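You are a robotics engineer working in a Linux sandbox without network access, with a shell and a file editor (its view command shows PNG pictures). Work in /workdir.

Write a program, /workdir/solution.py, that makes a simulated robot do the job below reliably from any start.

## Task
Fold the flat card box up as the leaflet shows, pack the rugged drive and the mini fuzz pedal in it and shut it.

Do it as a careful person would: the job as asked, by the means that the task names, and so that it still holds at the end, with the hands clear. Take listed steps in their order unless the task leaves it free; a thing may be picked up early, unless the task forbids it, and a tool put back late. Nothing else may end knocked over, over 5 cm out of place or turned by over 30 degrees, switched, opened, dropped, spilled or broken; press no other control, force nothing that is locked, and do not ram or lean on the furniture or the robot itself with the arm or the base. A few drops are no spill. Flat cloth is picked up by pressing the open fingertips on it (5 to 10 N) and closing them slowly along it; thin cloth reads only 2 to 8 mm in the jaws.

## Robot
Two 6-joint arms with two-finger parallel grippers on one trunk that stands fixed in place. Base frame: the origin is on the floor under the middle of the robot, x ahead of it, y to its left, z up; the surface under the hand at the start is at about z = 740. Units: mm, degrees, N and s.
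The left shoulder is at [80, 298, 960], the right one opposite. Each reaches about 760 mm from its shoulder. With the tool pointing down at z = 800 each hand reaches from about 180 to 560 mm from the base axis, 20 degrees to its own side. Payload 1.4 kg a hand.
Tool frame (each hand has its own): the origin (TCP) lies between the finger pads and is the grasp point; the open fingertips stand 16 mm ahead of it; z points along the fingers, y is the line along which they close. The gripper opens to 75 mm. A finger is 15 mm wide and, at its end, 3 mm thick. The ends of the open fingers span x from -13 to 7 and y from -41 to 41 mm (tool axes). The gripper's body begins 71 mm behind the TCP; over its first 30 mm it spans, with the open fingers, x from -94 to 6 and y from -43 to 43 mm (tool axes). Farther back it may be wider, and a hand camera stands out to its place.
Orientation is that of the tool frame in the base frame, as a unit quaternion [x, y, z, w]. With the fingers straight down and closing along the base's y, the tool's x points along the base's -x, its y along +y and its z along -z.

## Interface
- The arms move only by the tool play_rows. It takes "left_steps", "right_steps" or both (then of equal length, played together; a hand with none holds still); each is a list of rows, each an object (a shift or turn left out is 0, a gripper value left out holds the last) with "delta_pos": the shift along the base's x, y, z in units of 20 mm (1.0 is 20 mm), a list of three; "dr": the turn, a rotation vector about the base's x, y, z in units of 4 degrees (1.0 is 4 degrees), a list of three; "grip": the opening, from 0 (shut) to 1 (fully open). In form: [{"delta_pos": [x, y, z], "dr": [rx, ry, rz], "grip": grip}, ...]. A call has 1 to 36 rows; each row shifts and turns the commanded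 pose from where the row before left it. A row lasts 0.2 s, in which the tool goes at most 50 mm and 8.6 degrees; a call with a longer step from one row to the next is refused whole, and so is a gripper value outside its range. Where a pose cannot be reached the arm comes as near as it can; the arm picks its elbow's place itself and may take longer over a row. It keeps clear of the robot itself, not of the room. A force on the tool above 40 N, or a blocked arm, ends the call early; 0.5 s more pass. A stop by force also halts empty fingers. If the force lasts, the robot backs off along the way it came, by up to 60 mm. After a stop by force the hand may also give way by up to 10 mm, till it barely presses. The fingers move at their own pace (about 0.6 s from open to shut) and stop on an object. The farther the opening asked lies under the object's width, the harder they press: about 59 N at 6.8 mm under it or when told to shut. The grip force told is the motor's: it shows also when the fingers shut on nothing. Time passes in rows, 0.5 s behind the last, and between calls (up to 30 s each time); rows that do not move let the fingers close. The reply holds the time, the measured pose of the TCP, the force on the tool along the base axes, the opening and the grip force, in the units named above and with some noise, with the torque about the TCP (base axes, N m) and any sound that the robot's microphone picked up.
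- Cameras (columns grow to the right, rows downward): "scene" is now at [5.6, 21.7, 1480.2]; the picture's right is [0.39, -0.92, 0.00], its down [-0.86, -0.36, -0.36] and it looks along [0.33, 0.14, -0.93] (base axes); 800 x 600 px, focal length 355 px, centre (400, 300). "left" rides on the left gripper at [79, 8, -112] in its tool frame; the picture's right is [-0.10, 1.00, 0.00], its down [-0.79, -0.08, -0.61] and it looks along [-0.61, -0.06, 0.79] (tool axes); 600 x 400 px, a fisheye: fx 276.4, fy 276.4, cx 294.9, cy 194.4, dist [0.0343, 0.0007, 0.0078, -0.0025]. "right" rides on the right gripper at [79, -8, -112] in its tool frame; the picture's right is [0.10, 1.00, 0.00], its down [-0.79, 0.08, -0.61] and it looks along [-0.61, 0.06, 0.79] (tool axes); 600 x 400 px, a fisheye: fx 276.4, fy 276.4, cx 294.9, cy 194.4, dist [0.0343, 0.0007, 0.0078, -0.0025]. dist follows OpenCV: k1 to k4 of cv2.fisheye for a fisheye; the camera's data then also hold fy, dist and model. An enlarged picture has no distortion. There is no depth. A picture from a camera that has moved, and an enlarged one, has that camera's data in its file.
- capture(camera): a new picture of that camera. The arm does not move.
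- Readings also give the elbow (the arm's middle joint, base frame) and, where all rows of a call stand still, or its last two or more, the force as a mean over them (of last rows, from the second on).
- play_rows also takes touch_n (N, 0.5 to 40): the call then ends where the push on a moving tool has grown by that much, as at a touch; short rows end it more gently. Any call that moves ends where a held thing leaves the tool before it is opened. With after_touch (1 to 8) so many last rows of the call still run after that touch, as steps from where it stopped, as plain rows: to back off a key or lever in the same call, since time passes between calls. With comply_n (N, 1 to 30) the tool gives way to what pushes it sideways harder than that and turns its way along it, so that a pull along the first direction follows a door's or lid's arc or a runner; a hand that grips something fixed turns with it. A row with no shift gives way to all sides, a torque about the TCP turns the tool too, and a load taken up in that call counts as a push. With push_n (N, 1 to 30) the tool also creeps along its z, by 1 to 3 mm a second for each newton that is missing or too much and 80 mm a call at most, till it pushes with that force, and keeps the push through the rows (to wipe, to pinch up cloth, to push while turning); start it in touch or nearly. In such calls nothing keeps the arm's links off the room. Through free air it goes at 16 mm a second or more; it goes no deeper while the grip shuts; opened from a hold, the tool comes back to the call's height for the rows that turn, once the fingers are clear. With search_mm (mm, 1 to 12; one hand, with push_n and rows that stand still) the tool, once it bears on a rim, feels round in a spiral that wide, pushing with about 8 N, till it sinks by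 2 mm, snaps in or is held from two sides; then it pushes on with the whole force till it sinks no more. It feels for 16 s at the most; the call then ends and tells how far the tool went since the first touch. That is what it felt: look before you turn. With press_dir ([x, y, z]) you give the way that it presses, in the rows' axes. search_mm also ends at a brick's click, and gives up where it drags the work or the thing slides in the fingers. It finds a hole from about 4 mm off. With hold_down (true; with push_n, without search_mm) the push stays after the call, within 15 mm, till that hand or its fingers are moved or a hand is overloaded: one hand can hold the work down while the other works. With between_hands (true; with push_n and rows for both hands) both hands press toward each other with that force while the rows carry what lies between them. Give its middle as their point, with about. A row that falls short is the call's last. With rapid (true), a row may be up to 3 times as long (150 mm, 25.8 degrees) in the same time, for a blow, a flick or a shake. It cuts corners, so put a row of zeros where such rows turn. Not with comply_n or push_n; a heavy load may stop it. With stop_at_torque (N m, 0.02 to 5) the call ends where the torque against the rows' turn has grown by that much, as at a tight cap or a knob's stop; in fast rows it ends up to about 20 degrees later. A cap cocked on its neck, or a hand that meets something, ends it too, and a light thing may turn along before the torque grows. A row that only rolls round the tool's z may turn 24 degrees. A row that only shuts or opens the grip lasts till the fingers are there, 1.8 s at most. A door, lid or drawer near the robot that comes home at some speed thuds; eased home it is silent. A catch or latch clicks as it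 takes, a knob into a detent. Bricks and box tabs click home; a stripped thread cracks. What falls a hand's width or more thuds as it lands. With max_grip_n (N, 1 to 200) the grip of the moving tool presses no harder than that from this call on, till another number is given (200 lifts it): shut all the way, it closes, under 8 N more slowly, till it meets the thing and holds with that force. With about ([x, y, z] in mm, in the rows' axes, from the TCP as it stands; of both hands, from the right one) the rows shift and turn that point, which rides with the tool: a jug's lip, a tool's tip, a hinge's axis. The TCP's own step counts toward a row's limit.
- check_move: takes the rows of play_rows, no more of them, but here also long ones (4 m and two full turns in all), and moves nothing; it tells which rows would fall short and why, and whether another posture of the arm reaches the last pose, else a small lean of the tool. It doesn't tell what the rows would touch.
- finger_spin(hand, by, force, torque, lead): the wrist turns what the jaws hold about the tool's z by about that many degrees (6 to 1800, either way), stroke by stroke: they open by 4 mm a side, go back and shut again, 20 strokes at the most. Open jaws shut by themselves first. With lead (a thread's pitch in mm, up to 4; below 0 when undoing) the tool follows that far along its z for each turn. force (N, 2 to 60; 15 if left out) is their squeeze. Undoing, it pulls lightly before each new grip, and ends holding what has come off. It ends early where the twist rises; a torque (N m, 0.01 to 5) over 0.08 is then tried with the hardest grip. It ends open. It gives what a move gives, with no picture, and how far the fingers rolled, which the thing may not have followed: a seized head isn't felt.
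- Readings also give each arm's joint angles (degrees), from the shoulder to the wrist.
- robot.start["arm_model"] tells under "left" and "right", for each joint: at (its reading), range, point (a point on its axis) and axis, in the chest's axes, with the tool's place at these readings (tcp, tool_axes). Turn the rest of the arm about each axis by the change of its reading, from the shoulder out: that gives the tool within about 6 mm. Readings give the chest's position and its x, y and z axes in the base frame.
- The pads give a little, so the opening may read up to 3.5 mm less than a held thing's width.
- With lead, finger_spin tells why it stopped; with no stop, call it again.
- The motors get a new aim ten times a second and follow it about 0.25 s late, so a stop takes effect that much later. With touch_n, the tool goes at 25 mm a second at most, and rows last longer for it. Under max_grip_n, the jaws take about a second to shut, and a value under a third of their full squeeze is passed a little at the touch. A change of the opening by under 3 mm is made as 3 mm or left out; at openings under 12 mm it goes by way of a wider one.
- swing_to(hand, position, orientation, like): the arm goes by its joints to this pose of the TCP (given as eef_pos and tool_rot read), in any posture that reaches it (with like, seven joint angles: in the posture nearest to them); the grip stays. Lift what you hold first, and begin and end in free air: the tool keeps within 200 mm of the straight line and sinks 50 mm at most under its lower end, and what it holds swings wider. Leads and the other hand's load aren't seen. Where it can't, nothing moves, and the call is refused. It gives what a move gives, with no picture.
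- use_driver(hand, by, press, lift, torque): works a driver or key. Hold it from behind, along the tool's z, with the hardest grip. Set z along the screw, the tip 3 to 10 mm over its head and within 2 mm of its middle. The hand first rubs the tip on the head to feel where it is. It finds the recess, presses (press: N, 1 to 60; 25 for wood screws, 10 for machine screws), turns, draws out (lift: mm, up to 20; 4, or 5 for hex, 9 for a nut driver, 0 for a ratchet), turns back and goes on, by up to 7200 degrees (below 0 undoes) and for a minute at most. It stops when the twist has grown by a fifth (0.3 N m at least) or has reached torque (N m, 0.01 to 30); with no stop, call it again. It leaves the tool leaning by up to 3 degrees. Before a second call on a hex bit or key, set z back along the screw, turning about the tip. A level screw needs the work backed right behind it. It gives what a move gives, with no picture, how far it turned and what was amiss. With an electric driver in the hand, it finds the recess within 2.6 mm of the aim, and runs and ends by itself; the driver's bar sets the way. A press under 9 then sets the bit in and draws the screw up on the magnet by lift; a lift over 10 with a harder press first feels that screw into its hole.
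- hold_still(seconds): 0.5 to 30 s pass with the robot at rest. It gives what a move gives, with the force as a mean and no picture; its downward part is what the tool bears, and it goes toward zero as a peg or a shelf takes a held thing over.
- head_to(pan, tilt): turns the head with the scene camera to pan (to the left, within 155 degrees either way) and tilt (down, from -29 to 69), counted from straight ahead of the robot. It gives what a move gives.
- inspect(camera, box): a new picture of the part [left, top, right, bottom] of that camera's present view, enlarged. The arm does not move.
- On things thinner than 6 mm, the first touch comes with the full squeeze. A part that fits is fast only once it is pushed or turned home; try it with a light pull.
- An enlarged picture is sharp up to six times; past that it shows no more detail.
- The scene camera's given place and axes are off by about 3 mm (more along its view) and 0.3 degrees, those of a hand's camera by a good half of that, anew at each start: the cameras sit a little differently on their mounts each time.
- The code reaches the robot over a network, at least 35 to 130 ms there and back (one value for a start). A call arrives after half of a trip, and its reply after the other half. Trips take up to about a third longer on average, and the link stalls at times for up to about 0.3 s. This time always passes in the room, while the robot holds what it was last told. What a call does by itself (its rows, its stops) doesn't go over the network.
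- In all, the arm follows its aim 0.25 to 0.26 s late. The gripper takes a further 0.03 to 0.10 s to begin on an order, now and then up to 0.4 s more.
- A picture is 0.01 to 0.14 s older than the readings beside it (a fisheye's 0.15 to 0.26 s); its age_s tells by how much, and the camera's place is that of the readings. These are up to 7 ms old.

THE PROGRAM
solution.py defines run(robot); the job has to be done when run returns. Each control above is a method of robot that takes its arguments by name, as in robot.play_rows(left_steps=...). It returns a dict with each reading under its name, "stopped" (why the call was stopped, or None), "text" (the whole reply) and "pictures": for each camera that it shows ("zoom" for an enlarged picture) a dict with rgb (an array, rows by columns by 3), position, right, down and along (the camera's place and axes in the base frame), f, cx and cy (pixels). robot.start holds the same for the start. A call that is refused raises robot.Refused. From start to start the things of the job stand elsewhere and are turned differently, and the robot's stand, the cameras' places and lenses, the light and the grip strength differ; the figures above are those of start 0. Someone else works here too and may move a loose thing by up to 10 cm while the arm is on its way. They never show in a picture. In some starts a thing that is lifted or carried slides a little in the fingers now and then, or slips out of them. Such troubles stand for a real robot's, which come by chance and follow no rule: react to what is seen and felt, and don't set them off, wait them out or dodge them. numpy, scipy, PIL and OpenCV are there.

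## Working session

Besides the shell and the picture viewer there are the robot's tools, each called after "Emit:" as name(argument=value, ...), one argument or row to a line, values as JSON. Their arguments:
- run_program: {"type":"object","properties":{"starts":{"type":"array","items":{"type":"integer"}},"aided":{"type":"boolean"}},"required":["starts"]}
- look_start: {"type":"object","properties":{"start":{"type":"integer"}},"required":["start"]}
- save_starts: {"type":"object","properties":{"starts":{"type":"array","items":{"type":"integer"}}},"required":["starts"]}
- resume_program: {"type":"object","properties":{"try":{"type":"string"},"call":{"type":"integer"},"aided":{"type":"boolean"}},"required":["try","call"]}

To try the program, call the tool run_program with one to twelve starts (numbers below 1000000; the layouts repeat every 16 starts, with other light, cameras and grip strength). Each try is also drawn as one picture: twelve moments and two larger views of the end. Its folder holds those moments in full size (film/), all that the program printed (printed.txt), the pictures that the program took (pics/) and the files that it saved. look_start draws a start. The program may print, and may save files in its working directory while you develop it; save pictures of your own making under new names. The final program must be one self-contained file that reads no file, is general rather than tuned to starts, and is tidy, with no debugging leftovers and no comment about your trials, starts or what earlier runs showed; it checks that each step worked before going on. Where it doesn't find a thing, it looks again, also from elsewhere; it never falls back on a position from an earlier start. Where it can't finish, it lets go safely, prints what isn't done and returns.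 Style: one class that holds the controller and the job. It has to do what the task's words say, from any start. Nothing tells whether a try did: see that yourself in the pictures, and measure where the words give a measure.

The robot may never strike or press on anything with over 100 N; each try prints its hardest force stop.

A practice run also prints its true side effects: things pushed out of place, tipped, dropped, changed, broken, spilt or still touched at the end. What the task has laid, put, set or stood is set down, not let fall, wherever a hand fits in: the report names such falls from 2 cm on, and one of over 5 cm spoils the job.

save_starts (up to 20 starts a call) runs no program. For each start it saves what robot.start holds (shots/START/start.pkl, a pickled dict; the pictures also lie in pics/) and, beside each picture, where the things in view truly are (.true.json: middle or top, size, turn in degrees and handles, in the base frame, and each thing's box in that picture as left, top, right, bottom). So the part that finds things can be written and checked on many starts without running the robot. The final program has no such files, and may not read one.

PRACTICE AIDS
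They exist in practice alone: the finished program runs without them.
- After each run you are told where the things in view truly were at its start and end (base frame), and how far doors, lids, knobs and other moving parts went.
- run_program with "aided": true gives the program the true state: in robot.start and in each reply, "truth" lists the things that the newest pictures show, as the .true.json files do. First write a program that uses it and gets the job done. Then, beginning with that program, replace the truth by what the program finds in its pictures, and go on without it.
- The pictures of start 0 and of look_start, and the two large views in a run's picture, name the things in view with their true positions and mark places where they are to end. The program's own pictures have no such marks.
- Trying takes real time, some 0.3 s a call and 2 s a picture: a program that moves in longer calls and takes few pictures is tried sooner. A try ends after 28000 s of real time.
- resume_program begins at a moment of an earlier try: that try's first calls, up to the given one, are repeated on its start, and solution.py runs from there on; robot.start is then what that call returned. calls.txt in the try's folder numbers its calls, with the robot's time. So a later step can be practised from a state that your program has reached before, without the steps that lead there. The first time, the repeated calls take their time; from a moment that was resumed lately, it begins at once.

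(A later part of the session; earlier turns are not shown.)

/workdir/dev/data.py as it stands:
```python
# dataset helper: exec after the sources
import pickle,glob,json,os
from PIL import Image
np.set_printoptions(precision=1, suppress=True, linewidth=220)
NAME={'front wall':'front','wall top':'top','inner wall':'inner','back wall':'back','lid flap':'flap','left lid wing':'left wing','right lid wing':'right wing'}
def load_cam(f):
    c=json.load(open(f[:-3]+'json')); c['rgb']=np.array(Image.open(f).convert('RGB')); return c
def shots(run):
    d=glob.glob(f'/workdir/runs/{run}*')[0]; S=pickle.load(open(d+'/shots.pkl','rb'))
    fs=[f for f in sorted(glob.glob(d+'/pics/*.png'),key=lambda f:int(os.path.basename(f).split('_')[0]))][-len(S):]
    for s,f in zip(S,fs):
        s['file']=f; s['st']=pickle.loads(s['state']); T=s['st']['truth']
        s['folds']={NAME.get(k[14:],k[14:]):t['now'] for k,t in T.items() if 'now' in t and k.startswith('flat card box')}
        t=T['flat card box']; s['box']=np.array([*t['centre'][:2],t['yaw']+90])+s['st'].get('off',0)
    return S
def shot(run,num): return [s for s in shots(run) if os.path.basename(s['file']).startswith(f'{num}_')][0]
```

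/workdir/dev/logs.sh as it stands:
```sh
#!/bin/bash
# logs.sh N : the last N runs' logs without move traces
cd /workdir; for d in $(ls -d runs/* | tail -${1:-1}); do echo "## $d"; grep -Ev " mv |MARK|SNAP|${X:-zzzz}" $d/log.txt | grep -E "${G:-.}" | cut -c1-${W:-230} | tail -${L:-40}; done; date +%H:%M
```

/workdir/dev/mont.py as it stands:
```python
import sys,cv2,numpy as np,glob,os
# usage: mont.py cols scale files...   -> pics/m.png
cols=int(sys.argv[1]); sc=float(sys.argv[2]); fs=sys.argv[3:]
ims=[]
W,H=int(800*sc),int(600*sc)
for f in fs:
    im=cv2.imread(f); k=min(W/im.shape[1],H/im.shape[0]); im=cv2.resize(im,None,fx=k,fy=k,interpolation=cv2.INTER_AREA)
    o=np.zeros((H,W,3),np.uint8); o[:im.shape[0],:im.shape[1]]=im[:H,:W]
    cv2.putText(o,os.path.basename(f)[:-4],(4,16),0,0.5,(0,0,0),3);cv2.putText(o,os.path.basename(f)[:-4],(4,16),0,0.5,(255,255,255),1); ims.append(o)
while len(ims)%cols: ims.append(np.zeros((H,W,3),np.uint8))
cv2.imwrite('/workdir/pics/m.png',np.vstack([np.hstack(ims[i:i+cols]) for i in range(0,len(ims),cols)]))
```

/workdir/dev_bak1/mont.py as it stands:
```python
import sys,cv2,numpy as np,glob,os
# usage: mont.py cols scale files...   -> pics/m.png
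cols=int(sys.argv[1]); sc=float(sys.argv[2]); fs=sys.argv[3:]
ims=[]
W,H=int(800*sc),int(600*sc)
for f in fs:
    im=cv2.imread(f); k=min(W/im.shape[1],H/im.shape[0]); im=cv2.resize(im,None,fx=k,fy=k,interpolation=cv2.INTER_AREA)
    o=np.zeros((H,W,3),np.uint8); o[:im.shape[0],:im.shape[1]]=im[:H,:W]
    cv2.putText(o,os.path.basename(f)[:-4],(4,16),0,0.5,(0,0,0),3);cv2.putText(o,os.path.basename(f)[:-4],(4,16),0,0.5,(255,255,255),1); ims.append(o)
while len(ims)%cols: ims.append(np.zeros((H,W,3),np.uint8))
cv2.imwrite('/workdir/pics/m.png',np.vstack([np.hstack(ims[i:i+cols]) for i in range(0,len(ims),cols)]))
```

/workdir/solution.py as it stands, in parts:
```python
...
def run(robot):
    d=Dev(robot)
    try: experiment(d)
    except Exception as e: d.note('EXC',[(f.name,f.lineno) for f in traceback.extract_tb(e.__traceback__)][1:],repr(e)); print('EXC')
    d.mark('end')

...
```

Emit:
run_program(
  starts=[2,3,8,10],
  aided=true,
)

```text
start 2: the program ran to its end; ended at 430 s after 245 calls; force stops 5, the hardest at 40 N; side effects: none; picture: runs/104_start2/film.png
truly, at the start (base frame, mm): flat card box middle [430.0, 100.0, 741.0], turned -83.0 degrees; rugged drive middle [468.0, -135.0, 749.0], turned 177.0 degrees; flat card box inside top [432.0, 100.0, 743.0], turned -83.0 degrees; mini fuzz pedal middle [333.0, -101.0, 756.0], turned -61.0 degrees; folded teal t-shirt middle [414.0, 507.0, 771.0], turned -89.0 degrees; folded teal t-shirt middle [423.0, 512.0, 750.0], turned -91.0 degrees; cleaner bottle cap middle [291.0, -370.0, 748.0], turned 90.0 degrees; caddy middle [414.0, -550.0, 766.0], turned -90.0 degrees; duster middle [436.0, -294.0, 756.0], its own corners [[422.0, -178.0, 742.0], [363.0, -267.0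, 741.0], [352.0, -387.0, 741.0], [504.0, -300.0, 741.0]], 29% lying open; head cleaner bottle middle [545.0, -385.0, 780.0], turned -90.0 degrees; cracked roller middle [375.0, -750.0, 747.0], turned -90.0 degrees; flat card box left front ear middle [327.0, 201.0, 741.0], turned to -0.0 degrees (shut 90.0, open 0.0); swab tube middle [550.0, -265.0, 780.0], turned -90.0 degrees; flat card box left side middle [417.0, 212.0, 741.0], turned to 0.0 degrees (shut 90.0, open 0.0); teal t-shirt middle [699.0, 520.0, 775.0], its own corners (two of the hem, then the upper outer ends) [[618.0, 525.0, 742.0], [694.0, 543.0, 741.0], [715.0, 422.0, 741.0], [638.0, 593.0, 743.0]], the middle of its top edge [790.0, 468.0, 742.0], 17% lying open; flat card box left back ear middle [504.0, 222.0, 741.0], turned to 0.0 degrees (shut 90.0, open 0.0)
truly, at the end (base frame, mm): flat card box middle [397.0, 78.0, 742.0], turned -89.0 degrees; rugged drive middle [499.0, -150.0, 749.0], turned 108.0 degrees; flat card box inside top [398.0, 78.0, 743.0], turned -89.0 degrees; mini fuzz pedal middle [284.0, -186.0, 756.0], turned -34.0 degrees; cleaner bottle cap middle [291.0, -370.0, 748.0], turned 90.0 degrees; folded teal t-shirt middle [414.0, 507.0, 771.0], turned -89.0 degrees; flat card box left front ear middle [310.0, 184.0, 763.0], turned to -35.8 degrees (shut 90.0, open 0.0); duster middle [436.0, -294.0, 756.0], its own corners [[422.0, -178.0, 742.0], [363.0, -267.0, 741.0], [352.0, -387.0, 741.0], [504.0, -300.0, 741.0]], 29% lying open; folded teal t-shirt middle [423.0, 512.0, 750.0], turned -91.0 degrees; flat card box left side middle [396.0, 169.0, 763.0], turned to 91.1 degrees (shut 90.0, open 0.0); caddy middle [414.0, -550.0, 766.0], turned -90.0 degrees;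 head cleaner bottle middle [545.0, -385.0, 780.0], turned -90.0 degrees; flat card box left back ear middle [478.0, 184.0, 763.0], turned to -36.0 degrees (shut 90.0, open 0.0); swab tube middle [550.0, -265.0, 780.0], turned -90.0 degrees; flat card box inner wall middle [259.0, 76.0, 742.0], turned to -0.0 degrees (shut 90.0, open 0.0); flat card box wall top middle [284.0, 76.0, 742.0], turned to 0.0 degrees (shut 90.0, open 0.0)
truly, parts that move: flat card box left front ear turns from 90 (shut) to 0 (open) degrees: -0 at the start, -69.9 to 0.1 on the way, -35.8 at the end; flat card box left side turns from 90 (shut) to 0 (open) degrees: 0 at the start, 0 to 158.1 on the way, 91.1 at the end; flat card box left back ear turns from 90 (shut) to 0 (open) degrees: 0 at the start, -69.9 to 0.5 on the way, -36 at the end; flat card box inner wall turns from 90 (shut) to 0 (open) degrees: -0 at the start, -0 to -0 on the way, -0 at the end; flat card box wall top turns from 90 (shut) to 0 (open) degrees: -0 at the start, -0 to -0 on the way, 0 at the end; flat card box front wall turns from 90 (shut) to 0 (open) degrees: -0 at the start, -0 to 0.8 on the way, 0.5 at the end; flat card box back wall turns from 90 (shut) to 0 (open) degrees: -0 at the start, -0 to 0.2 on the way, 0.1 at the end; flat card box right front ear turns from 90 (shut) to 0 (open) degrees: -0 at the start, -0 to 0.7 on the way, 0.7 at the end
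folding the left side up: stopped in row 3 (left hand): the force on the tool passed its limit at 40 N (the readings are from after the stop); the commanded pose is now the measured one
folding the right side up: stopped in row 3 (right hand): the force on the tool passed its limit at 40 N (the readings are from after the stop); the commanded pose is now the measured one
folding the right side up: stopped in row 2 (right hand): the force on the tool passed its limit at 40 N (the readings are from after the stop); the commanded pose is now the measured one
folding the right side up: stopped in row 2 (right hand): the force on the tool passed its limit at 40 N (the readings are from after the stop); the commanded pose is now the measured one
folding the right side up: stopped in row 9 (right hand): the force on the tool passed its limit at 40 N (the readings are from after the stop); the commanded pose is now the measured one
EXC

start 3: the program ran to its end; ended at 518 s after 276 calls; force stops 4, the hardest at 40 N; side effects: none; picture: runs/104_start3/film.png
truly, at the start (base frame, mm): flat card box middle [489.0, 223.0, 741.0], turned -85.0 degrees; rugged drive middle [552.0, -7.0, 749.0], turned 88.0 degrees; flat card box inside top [490.0, 223.0, 743.0], turned -85.0 degrees; mini fuzz pedal middle [410.0, 9.0, 756.0], turned -86.0 degrees; flat card box inner wall middle [352.0, 212.0, 741.0], turned to 0.0 degrees (shut 90.0, open 0.0); flat card box wall top middle [376.0, 214.0, 741.0], turned to -0.0 degrees (shut 90.0, open 0.0); flat card box front wall middle [401.0, 216.0, 741.0], turned to -0.0 degrees (shut 90.0, open 0.0); flat card box left front ear middle [390.0, 328.0, 741.0], turned to -0.0 degrees (shut 90.0, open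 0.0); caddy middle [464.0, -450.0, 766.0], turned -90.0 degrees; cleaner bottle cap middle [341.0, -270.0, 748.0], turned 90.0 degrees; flat card box right front ear middle [408.0, 103.0, 741.0], turned to -0.0 degrees (shut 90.0, open 0.0); cracked roller middle [425.0, -650.0, 747.0], turned -90.0 degrees; flat card box left side middle [480.0, 336.0, 741.0], turned to 0.0 degrees (shut 90.0, open 0.0); flat card box right side middle [498.0, 110.0, 741.0], turned to 0.0 degrees (shut 90.0, open 0.0); cover nut middle [510.0, -742.0, 844.0], turned -90.0 degrees; head cleaner bottle middle [595.0, -285.0, 780.0], turned -90.0 degrees
truly, at the end (base frame, mm): flat card box middle [387.0, 90.0, 741.0], turned -92.0 degrees; rugged drive middle [512.0, 414.0, 749.0], turned 105.0 degrees; flat card box inside top [389.0, 90.0, 743.0], turned -92.0 degrees; mini fuzz pedal middle [325.0, -182.0, 756.0], turned -66.0 degrees; cleaner bottle cap middle [341.0, -270.0, 748.0], turned 90.0 degrees; flat card box left front ear middle [307.0, 200.0, 764.0], turned to -38.7 degrees (shut 90.0, open 0.0); flat card box left side middle [391.0, 180.0, 763.0], turned to 92.8 degrees (shut 90.0, open 0.0); caddy middle [464.0, -450.0, 766.0], turned -90.0 degrees; flat card box left back ear middle [473.0, 193.0, 764.0], turned to -38.9 degrees (shut 90.0, open 0.0); flat card box inner wall middle [250.0, 95.0, 742.0], turned to -0.0 degrees (shut 90.0, open 0.0); flat card box wall top middle [274.0, 94.0, 742.0], turned to -0.0 degrees (shut 90.0, open 0.0); flat card box front wall middle [299.0, 93.0, 742.0], turned to 0.2 degrees (shut 90.0, open 0.0); duster middle [486.0, -194.0, 756.0], its own corners [[472.0, -78.0, 742.0], [413.0, -167.0, 741.0], [402.0, -287.0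, 741.0], [553.0, -201.0, 741.0]], 29% lying open; folded teal t-shirt middle [465.0, 607.0, 771.0], turned -89.0 degrees; folded teal t-shirt middle [473.0, 612.0, 750.0], turned -91.0 degrees; cracked roller middle [425.0, -650.0, 747.0], turned -90.0 degrees
truly, parts that move: flat card box inner wall turns from 90 (shut) to 0 (open) degrees: 0 at the start, 0 to 0 on the way, -0 at the end; flat card box wall top turns from 90 (shut) to 0 (open) degrees: -0 at the start, -0 to -0 on the way, -0 at the end; flat card box front wall turns from 90 (shut) to 0 (open) degrees: -0 at the start, -0 to 0.3 on the way, 0.2 at the end; flat card box left front ear turns from 90 (shut) to 0 (open) degrees: -0 at the start, -72.4 to 0.1 on the way, -38.7 at the end; flat card box right front ear turns from 90 (shut) to 0 (open) degrees: -0 at the start, -0 to 0.8 on the way, 0.5 at the end; flat card box left side turns from 90 (shut) to 0 (open) degrees: 0 at the start, 0 to 158.8 on the way, 92.8 at the end; flat card box right side turns from 90 (shut) to 0 (open) degrees: 0 at the start, -0.1 to 47.9 on the way, 22.6 at the end; flat card box left back ear turns from 90 (shut) to 0 (open) degrees: 0 at the start, -72.3 to 0.6 on the way, -38.9 at the end
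folding the right side up: stopped in row 9 (right hand): the force on the tool passed its limit at 40 N (the readings are from after the stop); the commanded pose is now the measured one
folding the right side up: stopped in row 9 (right hand): the force on the tool passed its limit at 40 N (the readings are from after the stop); the commanded pose is now the measured one
folding the right side up: stopped in row 3 (right hand): the force on the tool passed its limit at 40 N (the readings are from after the stop); the commanded pose is now the measured one
folding the right side up: stopped in row 8 (right hand): the force on the tool passed its limit at 40 N (the readings are from after the stop); the commanded pose is now the measured one
EXC

start 8: the program ran to its end; ended at 645 s after 321 calls; force stops 4, the hardest at 41 N; side effects: none; picture: runs/104_start8/film.png
truly, at the start (base frame, mm): flat card box middle [286.0, 208.0, 741.0], turned -75.0 degrees; rugged drive middle [450.0, 7.0, 749.0], turned -69.0 degrees; flat card box inside top [288.0, 209.0, 743.0], turned -75.0 degrees; mini fuzz pedal middle [310.0, -26.0, 756.0], turned 112.0 degrees; caddy middle [314.0, -450.0, 766.0], turned -90.0 degrees; head cleaner bottle middle [445.0, -285.0, 780.0], turned -90.0 degrees; flat card box left back ear middle [341.0, 340.0, 741.0], turned to 0.0 degrees (shut 90.0, open 0.0); cleaner bottle cap middle [191.0, -270.0, 748.0], turned 90.0 degrees; flat card box left lid wing middle [426.0, 354.0, 741.0], turned to 0.0 degrees (shut 90.0, open 0.0); flat card box left side middle [256.0, 317.0, 741.0], turned to 0.0 degrees (shut 90.0, open 0.0); flat card box back wall middle [371.0, 232.0, 741.0], turned to -0.0 degrees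 (shut 90.0, open 0.0); duster middle [336.0, -194.0, 756.0], its own corners [[322.0, -78.0, 742.0], [263.0, -167.0, 741.0], [252.0, -287.0, 741.0], [404.0, -200.0, 741.0]], 29% lying open; flat card box lid middle [451.0, 254.0, 741.0], turned to -0.0 degrees (shut 90.0, open 0.0); flat card box left front ear middle [169.0, 293.0, 741.0], turned to -0.0 degrees (shut 90.0, open 0.0); swab tube middle [450.0, -165.0, 780.0], turned -90.0 degrees; flat card box lid flap middle [527.0, 275.0, 741.0], turned to 0.0 degrees (shut 90.0, open 0.0)
truly, at the end (base frame, mm): flat card box middle [391.0, 93.0, 742.0], turned -88.0 degrees; rugged drive middle [510.0, 427.0, 749.0], turned -74.0 degrees; flat card box inside top [393.0, 94.0, 743.0], turned -88.0 degrees; mini fuzz pedal middle [376.0, 414.0, 756.0], turned 110.0 degrees; cleaner bottle cap middle [191.0, -270.0, 748.0], turned 90.0 degrees; caddy middle [314.0, -450.0, 766.0], turned -90.0 degrees; flat card box left front ear middle [300.0, 199.0, 760.0], turned to -26.8 degrees (shut 90.0, open 0.0); head cleaner bottle middle [445.0, -285.0, 780.0], turned -90.0 degrees; duster middle [336.0, -194.0, 756.0], its own corners [[322.0, -78.0, 742.0], [263.0, -167.0, 741.0], [252.0, -287.0, 741.0], [404.0, -200.0, 741.0]], 29% lying open; folded teal t-shirt middle [314.0, 607.0, 771.0], turned -89.0 degrees; flat card box left side middle [388.0, 189.0, 763.0], turned to 79.2 degrees (shut 90.0, open 0.0); folded teal t-shirt middle [323.0, 612.0, 750.0], turned -91.0 degrees; cracked roller middle [275.0, -650.0, 747.0], turned -90.0 degrees; swab tube middle [450.0, -165.0, 780.0], turned -90.0 degrees; flat card box left back ear middle [450.0, 167.0, 767.0], turned to 95.4 degrees (shut 90.0, open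 0.0); flat card box inner wall middle [253.0, 90.0, 742.0], turned to 0.0 degrees (shut 90.0, open 0.0)
truly, parts that move: flat card box left back ear turns from 90 (shut) to 0 (open) degrees: 0 at the start, -70.3 to 164.3 on the way, 95.4 at the end; flat card box left lid wing turns from 90 (shut) to 0 (open) degrees: 0 at the start, 0 to 0.1 on the way, 0 at the end; flat card box left side turns from 90 (shut) to 0 (open) degrees: 0 at the start, 0 to 158.2 on the way, 79.2 at the end; flat card box back wall turns from 90 (shut) to 0 (open) degrees: -0 at the start, -0 to 0.2 on the way, 0.1 at the end; flat card box lid turns from 90 (shut) to 0 (open) degrees: -0 at the start, -0.1 to 0.1 on the way, -0.1 at the end; flat card box left front ear turns from 90 (shut) to 0 (open) degrees: -0 at the start, -70.3 to 1.1 on the way, -26.8 at the end; flat card box lid flap turns from 90 (shut) to 0 (open) degrees: 0 at the start, 0 to 0 on the way, 0 at the end; flat card box front wall turns from 90 (shut) to 0 (open) degrees: -0 at the start, -0 to 0.4 on the way, 0.2 at the end
folding the right side up: stopped in row 3 (right hand): the force on the tool passed its limit at 40 N (the readings are from after the stop); the commanded pose is now the measured one
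turning the left ears in: stopped in row 6 (left hand): the force on the tool passed its limit at 41 N (the readings are from after the stop); the commanded pose is now the measured one
turning the left ears in: stopped in row 7 (left hand): the force on the tool passed its limit at 40 N (the readings are from after the stop); the commanded pose is now the measured one
turning the left ears in: stopped in row 6 (left hand): the force on the tool passed its limit at 40 N (the readings are from after the stop); the commanded pose is now the measured one
EXC

start 10: the program ran to its end; ended at 170 s after 106 calls; force stops 1, the hardest at 40 N; side effects: none; picture: runs/104_start10/film.png
truly, at the start (base frame, mm): flat card box middle [507.0, 239.0, 741.0], turned -146.0 degrees; rugged drive middle [594.0, -88.0, 749.0], turned -5.0 degrees; flat card box inside top [508.0, 238.0, 743.0], turned -146.0 degrees; mini fuzz pedal middle [470.0, -59.0, 756.0], turned -80.0 degrees; flat card box right front ear middle [363.0, 251.0, 741.0], turned to -0.0 degrees (shut 90.0, open 0.0); flat card box right side middle [413.0, 176.0, 741.0], turned to 0.0 degrees (shut 90.0, open 0.0); cleaner bottle cap middle [391.0, -320.0, 748.0], turned 90.0 degrees; flat card box front wall middle [458.0, 312.0, 741.0], turned to -0.0 degrees (shut 90.0, open 0.0); flat card box wall top middle [444.0, 333.0, 741.0], turned to 0.0 degrees (shut 90.0, open 0.0); flat card box inner wall middle [430.0, 353.0, 741.0], turned to 0.0 degrees (shut 90.0, open 0.0); flat card box right back ear middle [463.0, 103.0, 741.0], turned to 0.0 degrees (shut 90.0, open 0.0); flat card box back wall middle [557.0, 166.0, 741.0], turned to 0.0 degrees (shut 90.0, open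 0.0); flat card box left front ear middle [550.0, 377.0, 741.0], turned to -0.0 degrees (shut 90.0, open 0.0); flat card box right lid wing middle [519.0, 37.0, 741.0], turned to 0.0 degrees (shut 90.0, open 0.0); caddy middle [514.0, -500.0, 766.0], turned -90.0 degrees; flat card box left side middle [601.0, 302.0, 741.0], turned to 0.0 degrees (shut 90.0, open 0.0)
truly, at the end (base frame, mm): flat card box middle [507.0, 239.0, 741.0], turned -146.0 degrees; rugged drive middle [449.0, -282.0, 750.0], turned -152.0 degrees; flat card box inside top [508.0, 238.0, 743.0], turned -146.0 degrees; mini fuzz pedal middle [356.0, -246.0, 756.0], turned -126.0 degrees; cleaner bottle cap middle [391.0, -320.0, 748.0], turned 90.0 degrees; flat card box right front ear middle [363.0, 251.0, 741.0], turned to -0.0 degrees (shut 90.0, open 0.0); flat card box inner wall middle [430.0, 353.0, 741.0], turned to 0.0 degrees (shut 90.0, open 0.0); flat card box wall top middle [444.0, 333.0, 741.0], turned to 0.0 degrees (shut 90.0, open 0.0); flat card box front wall middle [458.0, 312.0, 741.0], turned to -0.0 degrees (shut 90.0, open 0.0); flat card box right side middle [413.0, 176.0, 741.0], turned to 0.0 degrees (shut 90.0, open 0.0); flat card box left front ear middle [550.0, 377.0, 741.0], turned to -0.0 degrees (shut 90.0, open 0.0); folded teal t-shirt middle [514.0, 557.0, 771.0], turned -89.0 degrees; duster middle [537.0, -245.0, 754.0], its own corners [[507.0, -122.0, 744.0], [463.0, -216.0, 741.0], [453.0, -335.0, 741.0], [603.0, -250.0, 741.0]], 30% lying open; folded teal t-shirt middle [523.0, 562.0, 750.0], turned -91.0 degrees; caddy middle [514.0, -500.0, 766.0], turned -90.0 degrees; flat card box right back ear middle [463.0, 103.0, 741.0], turned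 to 0.0 degrees (shut 90.0, open 0.0)
truly, parts that move: flat card box right front ear turns from 90 (shut) to 0 (open) degrees: -0 at the start, -0 to -0 on the way, -0 at the end; flat card box right side turns from 90 (shut) to 0 (open) degrees: 0 at the start, 0 to 0 on the way, 0 at the end; flat card box front wall turns from 90 (shut) to 0 (open) degrees: -0 at the start, -0 to -0 on the way, -0 at the end; flat card box wall top turns from 90 (shut) to 0 (open) degrees: 0 at the start, 0 to 0 on the way, 0 at the end; flat card box inner wall turns from 90 (shut) to 0 (open) degrees: 0 at the start, 0 to 0 on the way, 0 at the end; flat card box right back ear turns from 90 (shut) to 0 (open) degrees: 0 at the start, 0 to 0 on the way, 0 at the end; flat card box back wall turns from 90 (shut) to 0 (open) degrees: 0 at the start, 0 to 0 on the way, 0 at the end; flat card box left front ear turns from 90 (shut) to 0 (open) degrees: -0 at the start, -0 to -0 on the way, -0 at the end
moving the drive aside: stopped in row 14 (right hand): the force on the tool passed its limit at 40 N (the readings are from after the stop); the commanded pose is now the measured one
EXC
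```

```bash
cd /workdir && G="TROUBLE|CHECK|EXC|STOPPED" W=200 dev/logs.sh 4
```

```text
## runs/104_start10
57 CHECK moving the pedal aside True box [506.2 243.6 -55.8] err [-0.8  4.6  0.2] t0
65 CHECK moving the drive aside False box [506.2 243.6 -55.8] err [-0.8  4.6  0.2] t0
81 STOPPED stopped in row 14 (right hand): the force on the tool passed its limit at 40 N (the readings are from after the stop); the commanded pose is now the measured one
81 TROUBLE [('<lambda>', 1396), ('set_aside', 962), ('carry', 906), ('set_down', 881), ('move', 1578), ('move', 415), ('play', 1548), ('play', 444), ('send', 482)] RuntimeError('stopped in row 14 (rig
106 EXC [('experiment', 1637), ('job', 1609), ('make_room', 1396), ('attempt', 1593), ('attempt', 1370), ('check2', 1592), ('<lambda>', 1396), ('clear_of', 1387), ('find_item', 804)] RuntimeError('the
## runs/104_start2
57 CHECK moving the pedal aside True box [427.9  95.1   6.7] err [-2.1 -4.9 -0.3] t0
80 CHECK moving the drive aside True box [427.9  95.1   6.7] err [-2.1 -4.9 -0.3] t0
94 CHECK sliding the blank within reach False box [400.2  74.5   2.7] err [-1.8 -4.5 -0.3] t0
105 CHECK sliding the blank within reach True box [394.7  72.9   1.1] err [-2.3 -5.1  0.1] t0
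150 STOPPED stopped in row 3 (left hand): the force on the tool passed its limit at 40 N (the readings are from after the stop); the commanded pose is now the measured one
150 TROUBLE [('act', 1412), ('pry', 1027), ('move', 1578), ('move', 415), ('play', 1548), ('play', 444), ('send', 482)] RuntimeError('stopped in row 3 (left hand): the force on the tool passed its lim
154 CHECK folding the left side up False box [394.8  73.    1.1] err [-2.2 -5.   0.1] t0
191 CHECK folding the left side up True ls=92/91 lf=-36/0 lb=-36/0 box [394.8  73.5   1.3] err [-2.2 -4.5  0.3] t0
195 STOPPED stopped in row 3 (right hand): the force on the tool passed its limit at 40 N (the readings are from after the stop); the commanded pose is now the measured one
195 TROUBLE [('act', 1412), ('pry', 1027), ('move', 1578), ('move', 415), ('play', 1548), ('play', 444), ('send', 482)] RuntimeError('stopped in row 3 (right hand): the force on the tool passed its li
199 CHECK folding the right side up False ls=92/91 lf=-36/0 lb=-36/0 box [394.9  73.6   1.3] err [-2.1 -4.4  0.3] t0
205 STOPPED stopped in row 2 (right hand): the force on the tool passed its limit at 40 N (the readings are from after the stop); the commanded pose is now the measured one
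205 TROUBLE [('act', 1412), ('pry', 1032), ('move', 1578), ('move', 415), ('play', 1548), ('play', 444), ('send', 482)] RuntimeError('stopped in row 2 (right hand): the force on the tool passed its li
210 CHECK folding the right side up False ls=92/91 lf=-36/0 lb=-36/0 box [395.4  73.5   1.1] err [-1.6 -4.5  0.1] t0
216 STOPPED stopped in row 2 (right hand): the force on the tool passed its limit at 40 N (the readings are from after the stop); the commanded pose is now the measured one
216 TROUBLE [('act', 1412), ('pry', 1032), ('move', 1578), ('move', 415), ('play', 1548), ('play', 444), ('send', 482)] RuntimeError('stopped in row 2 (right hand): the force on the tool passed its li
221 CHECK folding the right side up False ls=91/91 lf=-36/0 lb=-36/0 box [395.8  72.9   1. ] err [-2.2 -4.1  0. ] t0
238 STOPPED stopped in row 9 (right hand): the force on the tool passed its limit at 40 N (the readings are from after the stop); the commanded pose is now the measured one
238 TROUBLE [('act', 1417), ('fold_side', 1054), ('move', 1578), ('move', 415), ('play', 1548), ('play', 444), ('send', 482)] RuntimeError('stopped in row 9 (right hand): the force on the tool passed 
245 CHECK folding the right side up False ls=91/91 rs=11/0 lf=-36/0 lb=-36/0 box [394.7  73.2   0.6] err [-2.3 -4.8 -0.4] t0
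245 EXC [('experiment', 1637), ('job', 1609), ('build_sides', 1465), ('raise_side', 1422), ('attempt', 1593), ('attempt', 1372)] RuntimeError('it did not work')
## runs/104_start3
58 CHECK moving the pedal aside True box [492.  225.1   4.2] err [ 3.   2.1 -0.8] t0
81 CHECK moving the drive aside True box [492.  225.2   4.2] err [ 3.   2.2 -0.8] t0
97 CHECK sliding the blank within reach False box [404.6 107.2   0.3] err [ 1.6  2.2 -0.7] t0
111 CHECK sliding the blank within reach True box [393.2  93.4  -1. ] err [ 1.2  2.4 -0. ] t0
190 CHECK folding the left side up True ls=93/94 lf=-39/0 lb=-39/0 box [393.2  94.6  -1.1] err [ 1.2  3.6 -0.1] t0
207 STOPPED stopped in row 9 (right hand): the force on the tool passed its limit at 40 N (the readings are from after the stop); the commanded pose is now the measured one
207 TROUBLE [('act', 1417), ('fold_side', 1054), ('move', 1578), ('move', 415), ('play', 1548), ('play', 444), ('send', 482)] RuntimeError('stopped in row 9 (right hand): the force on the tool passed 
214 CHECK folding the right side up False ls=93/94 rs=11/0 lf=-39/0 lb=-39/0 box [392.6  96.9  -2.1] err [ 1.6  2.9 -0.1] t0
233 STOPPED stopped in row 9 (right hand): the force on the tool passed its limit at 40 N (the readings are from after the stop); the commanded pose is now the measured one
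233 TROUBLE [('act', 1417), ('fold_side', 1054), ('move', 1578), ('move', 415), ('play', 1548), ('play', 444), ('send', 482)] RuntimeError('stopped in row 9 (right hand): the force on the tool passed 
240 CHECK folding the right side up False ls=93/94 rs=18/0 lf=-39/0 lb=-39/0 box [389.4  97.   -3.1] err [ 1.4  3.  -0.1] t0
247 STOPPED stopped in row 3 (right hand): the force on the tool passed its limit at 40 N (the readings are from after the stop); the commanded pose is now the measured one
247 TROUBLE [('act', 1412), ('pry', 1027), ('move', 1578), ('move', 415), ('play', 1548), ('play', 444), ('send', 482)] RuntimeError('stopped in row 3 (right hand): the force on the tool passed its li
251 CHECK folding the right side up False ls=93/92 rs=18/0 lf=-39/0 lb=-39/0 box [389.4  96.   -2.8] err [1.4 2.  0.2] t0
269 STOPPED stopped in row 8 (right hand): the force on the tool passed its limit at 40 N (the readings are from after the stop); the commanded pose is now the measured one
269 TROUBLE [('act', 1417), ('fold_side', 1054), ('move', 1578), ('move', 415), ('play', 1548), ('play', 444), ('send', 482)] RuntimeError('stopped in row 8 (right hand): the force on the tool passed 
276 CHECK folding the right side up False ls=93/94 rs=23/0 lf=-39/0 lb=-39/0 box [389.   93.3  -2.6] err [ 2.   3.3 -0.6] t0
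276 EXC [('experiment', 1637), ('job', 1609), ('build_sides', 1465), ('raise_side', 1422), ('attempt', 1593), ('attempt', 1372)] RuntimeError('it did not work')
## runs/104_start8
58 CHECK moving the pedal aside True box [283.5 208.8  15.4] err [-2.5  0.8  0.4] t0
78 CHECK moving the drive aside True box [283.5 208.8  15.4] err [-2.5  0.8  0.4] t0
95 CHECK sliding the blank within reach False box [381.1 103.6   0.8] err [-1.9  0.6 -0.2] t0
113 CHECK sliding the blank within reach True box [388.3  93.5   1.2] err [-1.7  0.5  0.2] t0
190 CHECK folding the left side up True ls=92/92 lf=-36/0 lb=-36/0 box [387.5  94.3   1.3] err [-2.5  0.3  0.3] t0
197 STOPPED stopped in row 3 (right hand): the force on the tool passed its limit at 40 N (the readings are from after the stop); the commanded pose is now the measured one
197 TROUBLE [('act', 1412), ('pry', 1027), ('move', 1578), ('move', 415), ('play', 1548), ('play', 444), ('send', 482)] RuntimeError('stopped in row 3 (right hand): the force on the tool passed its li
201 CHECK folding the right side up False ls=92/92 lf=-36/0 lb=-36/0 box [387.6  94.3   1.3] err [-2.4  0.3  0.3] t0
239 CHECK folding the right side up True ls=92/92 rs=0/89 lf=-36/0 rf=0/-30 lb=-36/0 rb=0/-30 box [387.7  94.    1.3] err [-2.3  0.   0.3] t0
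257 CHECK turning the right ears in False ls=92/92 rs=0/81 lf=-36/0 rf=0/85 lb=-36/0 box [389.2  95.6   2.6] err [-1.8  0.6 -0.4] t0
270 CHECK turning the right ears in False ls=92/92 rs=0/80 lf=-36/0 rf=0/85 lb=-36/0 box [388.6  95.8   2.6] err [-2.4  0.8 -0.4] t0
283 CHECK turning the right ears in True ls=92/92 rs=0/79 lf=-36/0 rf=0/85 lb=-36/0 rb=0/98 box [388.2  96.    2.5] err [-1.8  0.  -0.5] t0
293 STOPPED stopped in row 6 (left hand): the force on the tool passed its limit at 41 N (the readings are from after the stop); the commanded pose is now the measured one
293 TROUBLE [('act', 1431), ('fold_ear', 1085), ('move', 1578), ('move', 415), ('play', 1548), ('play', 444), ('send', 482)] RuntimeError('stopped in row 6 (left hand): the force on the tool passed it
299 CHECK turning the left ears in False ls=81/81 rs=79/79 lf=-31/-30 rf=85/85 lb=95/96 rb=98/98 box [388.9  94.8   1.8] err [-2.1  0.8 -0.2] t0
304 STOPPED stopped in row 7 (left hand): the force on the tool passed its limit at 40 N (the readings are from after the stop); the commanded pose is now the measured one
304 TROUBLE [('act', 1431), ('fold_ear', 1085), ('move', 1578), ('move', 415), ('play', 1548), ('play', 444), ('send', 482)] RuntimeError('stopped in row 7 (left hand): the force on the tool passed it
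310 CHECK turning the left ears in False ls=80/80 rs=79/79 lf=-29/-28 rf=85/85 lb=95/96 rb=98/0 box [388.8  94.3   1.7] err [-2.2  0.3 -0.3] t0
315 STOPPED stopped in row 6 (left hand): the force on the tool passed its limit at 40 N (the readings are from after the stop); the commanded pose is now the measured one
315 TROUBLE [('act', 1431), ('fold_ear', 1085), ('move', 1578), ('move', 415), ('play', 1548), ('play', 444), ('send', 482)] RuntimeError('stopped in row 6 (left hand): the force on the tool passed it
321 CHECK turning the left ears in False ls=79/80 rs=79/79 lf=-27/-27 rf=85/85 lb=95/96 rb=98/98 box [388.7  93.9   1.6] err [-2.3  0.9 -0.4] t0
321 EXC [('experiment', 1637), ('job', 1609), ('build_ears', 1469), ('turn_ears_in', 1436), ('attempt', 1593), ('attempt', 1372)] RuntimeError('it did not work')
10:08
```

```bash
cd /workdir && sed -n '1027p;1032p;1054p;1085p' solution.py; grep -E "^(14[6-9]|150|19[2-5]|20[2-5]|23[2-9]) " runs/104_start2/log.txt | cut -c1-150; echo; grep -E "^(20[2-7]) " runs/104_start3/log.txt | cut -c1-150; echo;  grep -E "^(28[5-9]|29[0-4]) " runs/104_start8/log.txt | cut -c1-150; python3 - <<'E'
import sys; sys.path.insert(0,'/workdir/dev')
import numpy as np
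exec(open('/workdir/dev/data.py').read())
fs=[]
for r,ns in (('104_start2',(151,239)),('104_start3',(208,)),('104_start8',(294,)),('104_start10',(82,))):
    fs+=[s['file'] for s in shots(r) if s['n'] in ns]
    print(r,shots(r)[-1]['st']['drag'])
import subprocess; subprocess.run(['python3','/workdir/dev/mont.py','3','0.6']+fs)
E
```

```text
            self.move(20, 5, **{hand: [spot(CARD, tilt, span + 9, 19), dict(seconds=0.4)]})
        self.move(**{hand: [dict(spot(CARD, tilt, span, 19), gap=span - 9), dict(seconds=0.8)]})
        self.move(15, **{hand: [spot(141, 1, push=(0, -2)), spot(128, 2, push=(-3, -1.5)), spot(126, 4, push=(-3, 1))]})
        self.move(60, 25, True, **{hand: arc(-18, 10)})
146   mv travel l [  0.2 104.5  72.6] err [ 0.2 -2.4  0.2] F [-7.4  2.9  1.6] w 74.0
147   mv pry l [ -1.1 108.6  21. ] err [-1.1  1.6 -1.5] F [-1.6 -1.   3.9] w 74.0
148   mv go l [ -1.9 108.1   9.8] err [-1.9  1.2  0.4] F [-0.2  0.9  4.3] w 74.0
149   mv go l [ -0.7 107.8   9.1] err [-0.7  0.9 -0.3] F [-8.3  2.1  1.1] w 74.0
150 STOPPED stopped in row 3 (left hand): the force on the tool passed its limit at 40 N (the readings are from after the stop); the commanded pose is
150 TROUBLE [('act', 1412), ('pry', 1027), ('move', 1578), ('move', 415), ('play', 1548), ('play', 444), ('send', 482)] RuntimeError('stopped in row 3
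192   mv travel r [  -2.1 -105.1   71.5] err [-2.1  1.8 -0.9] F [-7.4 -6.8  0.7] w 73.7
193   mv pry r [  -1.9 -106.6   20.6] err [-1.9  0.3 -1.8] F [-0.4  0.7  2.1] w 73.7
194   mv go r [  -0.8 -106.     8.9] err [-0.8  1.  -0.6] F [-1.   1.1  3.6] w 73.7
195 STOPPED stopped in row 3 (right hand): the force on the tool passed its limit at 40 N (the readings are from after the stop); the commanded pose i
195 TROUBLE [('act', 1412), ('pry', 1027), ('move', 1578), ('move', 415), ('play', 1548), ('play', 444), ('send', 482)] RuntimeError('stopped in row 3
202   mv go r [   0.1 -106.8   10.2] err [0.1 0.1 0.8] F [-6.5 -4.1  2.1] w 73.7
203   mv pry r [  -4.1 -111.6   -1.9] err [-4.1 -4.7 -2.3] F [ 0.4  1.2 24.3] w 73.3
204   mv pry r [  -3.4 -109.5   -2.4] err [-3.4 -2.5 -3.8] F [-4.1 -4.8 19.1] w 73.5
205 STOPPED stopped in row 2 (right hand): the force on the tool passed its limit at 40 N (the readings are from after the stop); the commanded pose i
205 TROUBLE [('act', 1412), ('pry', 1032), ('move', 1578), ('move', 415), ('play', 1548), ('play', 444), ('send', 482)] RuntimeError('stopped in row 2
232 box [395.6  70.5   1.2] 0.9
233   mv travel l [-15.9  21.2  83.8] err [-0.9  1.2 -1.2] F [-5.3  1.9  1.3] w 0.0
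234   mv hold_floor l [-16.9  20.5  11.8] err [-1.9  0.5 -0.2] F [ 0.5 -0.   3.5] w 0.0
235   mv hold_floor l [-19.8  25.   -0.4] err [-4.8  5.  -5.4] F [ 0.1  0.2 22.7] w 0.0
236   mv travel r [ -15.9 -138.1   81.4] err [-0.9 -3.9 -2.9] F [ 0.6 -0.8  4.5] w 30.0
237   mv fold_side r [ -15.3 -133.    15.7] err [-0.3 -2.8 -1.6] F [-4.6 -3.4  3.9] w 30.0
238 STOPPED stopped in row 9 (right hand): the force on the tool passed its limit at 40 N (the readings are from after the stop); the commanded pose i
238 TROUBLE [('act', 1417), ('fold_side', 1054), ('move', 1578), ('move', 415), ('play', 1548), ('play', 444), ('send', 482)] RuntimeError('stopped in
239 SNAP trouble F=0 rs=11 box=[398, 75, 741],1,t0

202   mv travel l [-16.3  18.2  83.9] err [-1.3 -1.8 -1.1] F [-8.2  2.1  2.1] w 0.0
203   mv hold_floor l [-18.   21.   11.6] err [-3.   1.  -0.4] F [ 0.8 -1.5  3.2] w 0.0
204   mv hold_floor l [-19.5  23.9   0.5] err [-4.5  3.9 -4.5] F [-7.1  1.7 23.9] w 0.0
205   mv travel r [ -18.7 -136.6   81.4] err [-3.7 -2.4 -2.8] F [ 1.5 -0.3  3. ] w 29.9
206   mv fold_side r [ -14.9 -132.7   16.4] err [ 0.1 -2.5 -0.9] F [-3.6 -3.6  3. ] w 29.9
207 STOPPED stopped in row 9 (right hand): the force on the tool passed its limit at 40 N (the readings are from after the stop); the commanded pose i
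207 TROUBLE [('act', 1417), ('fold_side', 1054), ('move', 1578), ('move', 415), ('play', 1548), ('play', 444), ('send', 482)] RuntimeError('stopped in

285   mv hold_floor r [ -7.9 -22.   10.2] err [ 0.1  0.  -1.8] F [-0.1  0.2  2.1] w 0.0
286   mv hold_floor r [-16.1 -29.4  -4.5] err [-8.1 -7.4 -9.5] F [ 1.2  1.4 22. ] w 0.0
287   mv travel l [ 95.2 121.6  79. ] err [ 1.9 -0.6  0.1] F [-8.5  1.1  0.4] w 0.0
288   mv fold_ear l [ 92.9 122.1  15.3] err [-0.4 -0.1  1.4] F [1.  1.1 3.7] w 0.0
289   mv fold_ear l [27.4 76.6 21.4] err [-1.7  3.7 -3.1] F [ 7.1 -5.3 -1.8] w 0.0
291   mv fold_ear l [37.1 65.2 86.8] err [ 0.9  2.1 -3.2] F [ 0.1  1.9 -4.3] w 0.0
292   mv travel l [-94.8 121.4  76.1] err [-1.4 -0.3 -2.8] F [ 6.8 -0.6 -1. ] w 0.0
293 STOPPED stopped in row 6 (left hand): the force on the tool passed its limit at 41 N (the readings are from after the stop); the commanded pose is
293 TROUBLE [('act', 1431), ('fold_ear', 1085), ('move', 1578), ('move', 415), ('play', 1548), ('play', 444), ('send', 482)] RuntimeError('stopped in 
294 SNAP trouble lb=95 lf=-31 ls=81 rb=98 rf=85 rs=79 box=[391, 94, 741],2,t0
104_start2 {'left': array([0.7, 0.8, 0.9, 0.9, 1. , 1. ]), 'right': array([0.8, 0.9, 0.9, 0.9, 0.9, 0.9])}
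104_start3 {'left': array([0.9, 1. , 0.9, 1.1, 1.1, 0.9]), 'right': array([0.7, 0.9, 0.9, 0.8, 0.9, 1.1])}
104_start8 {'left': array([0.8, 0.8, 0.9, 1.1, 1. , 1.1]), 'right': array([0.5, 0.8, 0.8, 1. , 0.9, 0.9])}
104_start10 {'left': array([0.9, 1. , 1. , 1.1, 1. , 1.1]), 'right': array([0.8, 0.9, 1. , 0.9, 1.2, 1.1])}
```

View /workdir/pics/m.png

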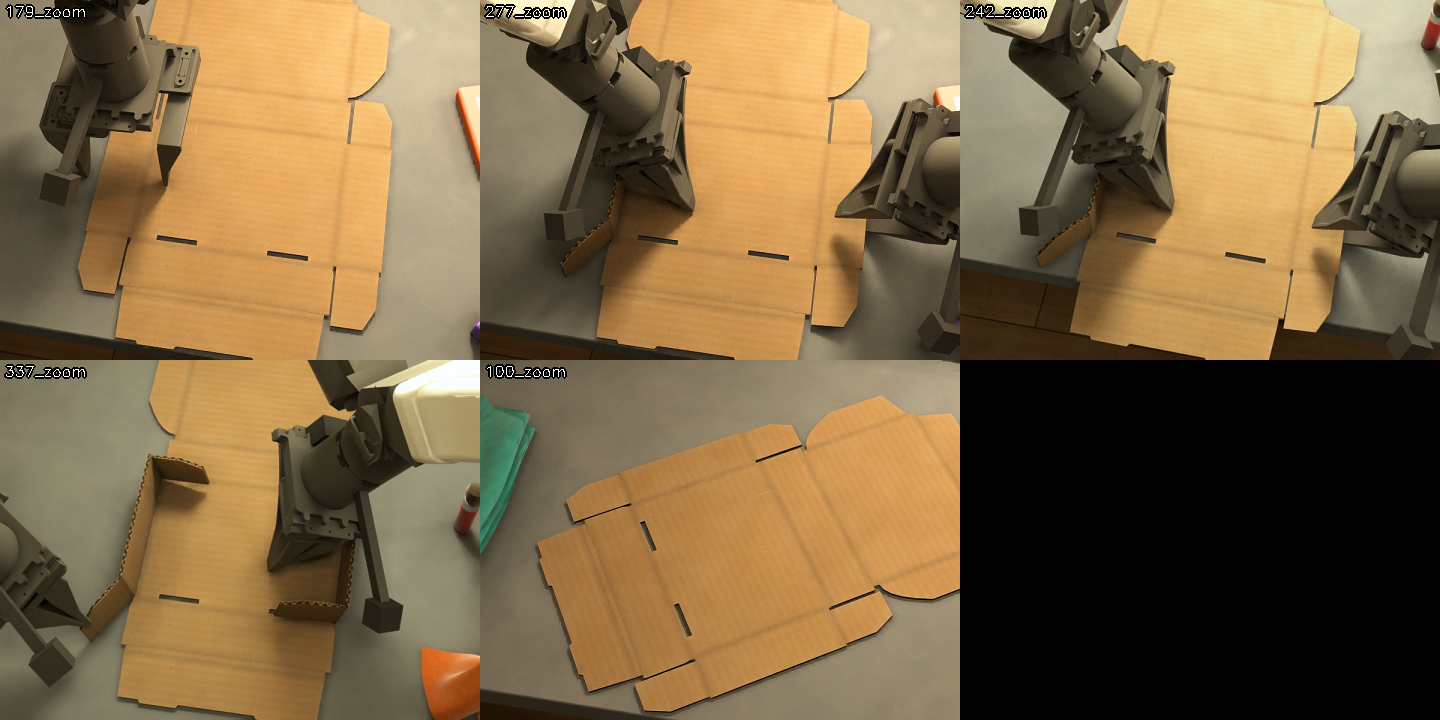

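```bash
cd /workdir && grep -h "CHECK folding the .* side" runs/084*/log.txt | cut -c1-130; grep -E "mv (follow|fold_side) l" runs/084_start9/log.txt | head -22 | cut -c1-110; echo; grep -E "mv (follow|fold_side) l" runs/104_start2/log.txt | cut -c1-110
```

```text
187 CHECK folding the left side up True ls=86/86 lf=-14/-14 lb=-14/-13 box [387.8  76.9   3. ] err [-2.2 -1.1  0. ] t0
224 CHECK folding the right side up True ls=86/86 rs=-0/84 lf=-14/-12 rf=0/-10 lb=-14/-13 rb=0/-10 box [388.4  77.    3.2] err [-1
271 CHECK folding the right side up True ls=85/85 rs=-0/85 lf=83/82 rf=0/85 lb=95/95 rb=0/92 box [388.1  77.8   3.6] err [-1.9 -1.
160 CHECK folding the left side up False ls=9/0 box [382.9  80.    0.8] err [-2.1 -0.  -0.2] t0
197 CHECK folding the left side up True ls=84/85 lf=-9/-8 lb=-9/-9 box [381.3  83.    0.7] err [-3.7  0.  -0.3] t0
234 CHECK folding the right side up True ls=84/84 rs=-0/85 lf=-9/-8 rf=0/-10 lb=-9/-7 rb=0/-11 box [381.2  80.3   0.8] err [-3.8  
281 CHECK folding the right side up True ls=85/85 rs=-0/86 lf=84/83 rf=0/81 lb=95/95 box [382.5  80.2   1.2] err [-2.5  0.2  0.2] 
157 CHECK folding the left side up True ls=85/86 lf=-12/-11 lb=-12/-12 box [385.9  74.8   0.4] err [6.9 5.8 0.4] t0
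195 CHECK folding the right side up True ls=85/86 rs=-0/89 lf=-12/-12 rf=0/-25 lb=-12/-11 rb=0/-26 box [386.3  76.    0.3] err [6.
242 CHECK folding the right side up True ls=84/84 rs=-0/89 lf=85/85 rf=0/85 lb=92/92 rb=0/96 box [386.2  76.7   0.8] err [ 7.2  5.
138   mv fold_side l [ -0.4 130.6  17.2] err [-0.4  0.4 -0.1] F [1.  1.  3.4] w 30.1
139   mv fold_side l [ -2.6 115.1  11.5] err [-2.6  0.9 -1.7] F [ 4.8  5.5 -5.3] w 30.4
140   mv follow l [ -2.8 112.8  17.4] err [-2.8 -1.5  1.9] F [ 5.8  4.4 -7.6] w 30.4
141   mv follow l [ -3.  108.8  24.4] err [-3.  -0.6 -1.4] F [ 4.4  5.2 -8.4] w 30.4
142   mv follow l [ -2.7 100.   34.1] err [-2.7 -2.  -0.4] F [ 6.9  6.  -7.8] w 30.4
143   mv follow l [-2.1 92.1 37.9] err [-2.1 -2.6 -1.7] F [ 7.6  5.3 -6.4] w 30.4
144   mv follow l [-2.2 85.4 40.1] err [-2.2 -1.4 -2.4] F [ 7.5  5.4 -3.6] w 30.4
145   mv follow l [-2.2 76.4 40.5] err [-2.2 -1.8 -2.9] F [ 8.1  5.1 -3.6] w 30.4
146   mv follow l [-2.2 70.3 39.5] err [-2.2 -0.6 -2.7] F [1.4 5.7 4.1] w 30.1
147   mv follow l [-2.1 64.2 36.8] err [-2.1  0.1 -2.6] F [-0.1  4.1  5.8] w 30.1
148   mv follow l [-2.1 58.2 32.2] err [-2.1 -0.3 -3.4] F [0.1 3.2 5.6] w 30.1
149   mv follow l [-2.4 56.7 30.5] err [-2.4  1.9 -1.5] F [ 0.   5.4 11.3] w 29.7
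150   mv follow l [-2.1 55.6 27.9] err [-2.1  3.5 -0.4] F [-1.1  6.2 14.7] w 29.7
152   mv fold_side l [  0.6 103.6  92.5] err [ 0.6  0.4 -1.8] F [-0.5 -1.7 -4.5] w 30.1
261   mv follow l [-116.9   49.6   19.9] err [ 2.2 -0.4  0.6] F [-1.7 -3.3 -3.1] w 72.4
262   mv follow l [-111.8   50.2   33.3] err [2.2 0.2 1.4] F [-2.5  0.2 -5.2] w 72.4
263   mv follow l [-104.3   51.    49.7] err [-0.4  1.   0.2] F [-1.1 -7.1 -1.5] w 69.6
264   mv follow l [-95.   49.8  63.3] err [-3.6 -0.2 -0.6] F [-1.3 -4.9 -1. ] w 58.4
265   mv follow l [-94.4  49.5  63.5] err [-3.  -0.5 -0.4] F [-1.5 -3.9 -0.6] w 58.4
266   mv follow l [-80.   49.8  70.5] err [-4.5 -0.2  0.1] F [-0.  -5.6  1.2] w 49.3
267   mv follow l [-79.   49.7  70.9] err [-3.4 -0.3  0.5] F [-0.2 -3.4 -0.7] w 49.3
268   mv follow l [-75.1  48.4  72.3] err [ 0.4 -1.6  1.9] F [-2.3 -1.7  0.5] w 49.3

170   mv fold_side l [-18.5 129.9  15.5] err [-3.5 -0.3 -1.8] F [-0.3  1.9  4. ] w 30.0
171   mv fold_side l [-19.1 115.1  11.5] err [-4.1  0.9 -1.8] F [ 3.1  5.3 -4.3] w 30.2
172   mv follow l [-18.6 114.   15.1] err [-3.6 -0.3 -0.5] F [ 2.5  3.8 -7.1] w 30.2
173   mv follow l [-18.6 109.4  25.2] err [-3.6  0.  -0.6] F [ 4.6  6.6 -8. ] w 30.4
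174   mv follow l [-18.5  99.6  35.3] err [-3.5 -2.3  0.8] F [ 4.6  6.2 -7. ] w 30.4
175   mv follow l [-18.8  94.3  39. ] err [-3.8 -0.4 -0.6] F [ 5.9  6.9 -5.7] w 30.4
176   mv follow l [-19.2  83.3  42.7] err [-4.2 -3.4  0.1] F [ 5.6  5.5 -4.1] w 30.4
177   mv follow l [-19.4  75.1  42.7] err [-4.4 -3.2 -0.7] F [ 6.3  5.1 -3.4] w 30.3
178   mv follow l [-19.3  69.6  41.4] err [-4.3 -1.3 -0.8] F [0.1 5.1 5.3] w 30.2
179   mv follow l [-19.5  62.8  37.8] err [-4.5 -1.3 -1.6] F [2.  4.8 6.3] w 30.0
180   mv follow l [-19.5  58.4  34.1] err [-4.5 -0.1 -1.5] F [1.4 5.1 7.7] w 29.9
181   mv follow l [-19.5  56.9  32. ] err [-4.5  2.1 -0. ] F [-0.3  7.1 13.8] w 29.6
182   mv follow l [-19.5  55.9  29.1] err [-4.5  3.8  0.8] F [-2.7  8.3 19.4] w 29.4
183   mv follow l [-19.6  55.   27.8] err [-4.6  2.9 -0.5] F [-2.5  8.3 17.2] w 29.5
185   mv fold_side l [-14.6 103.6  92.8] err [ 0.4  0.4 -1.4] F [-1.3 -1.8 -5.3] w 30.0
```

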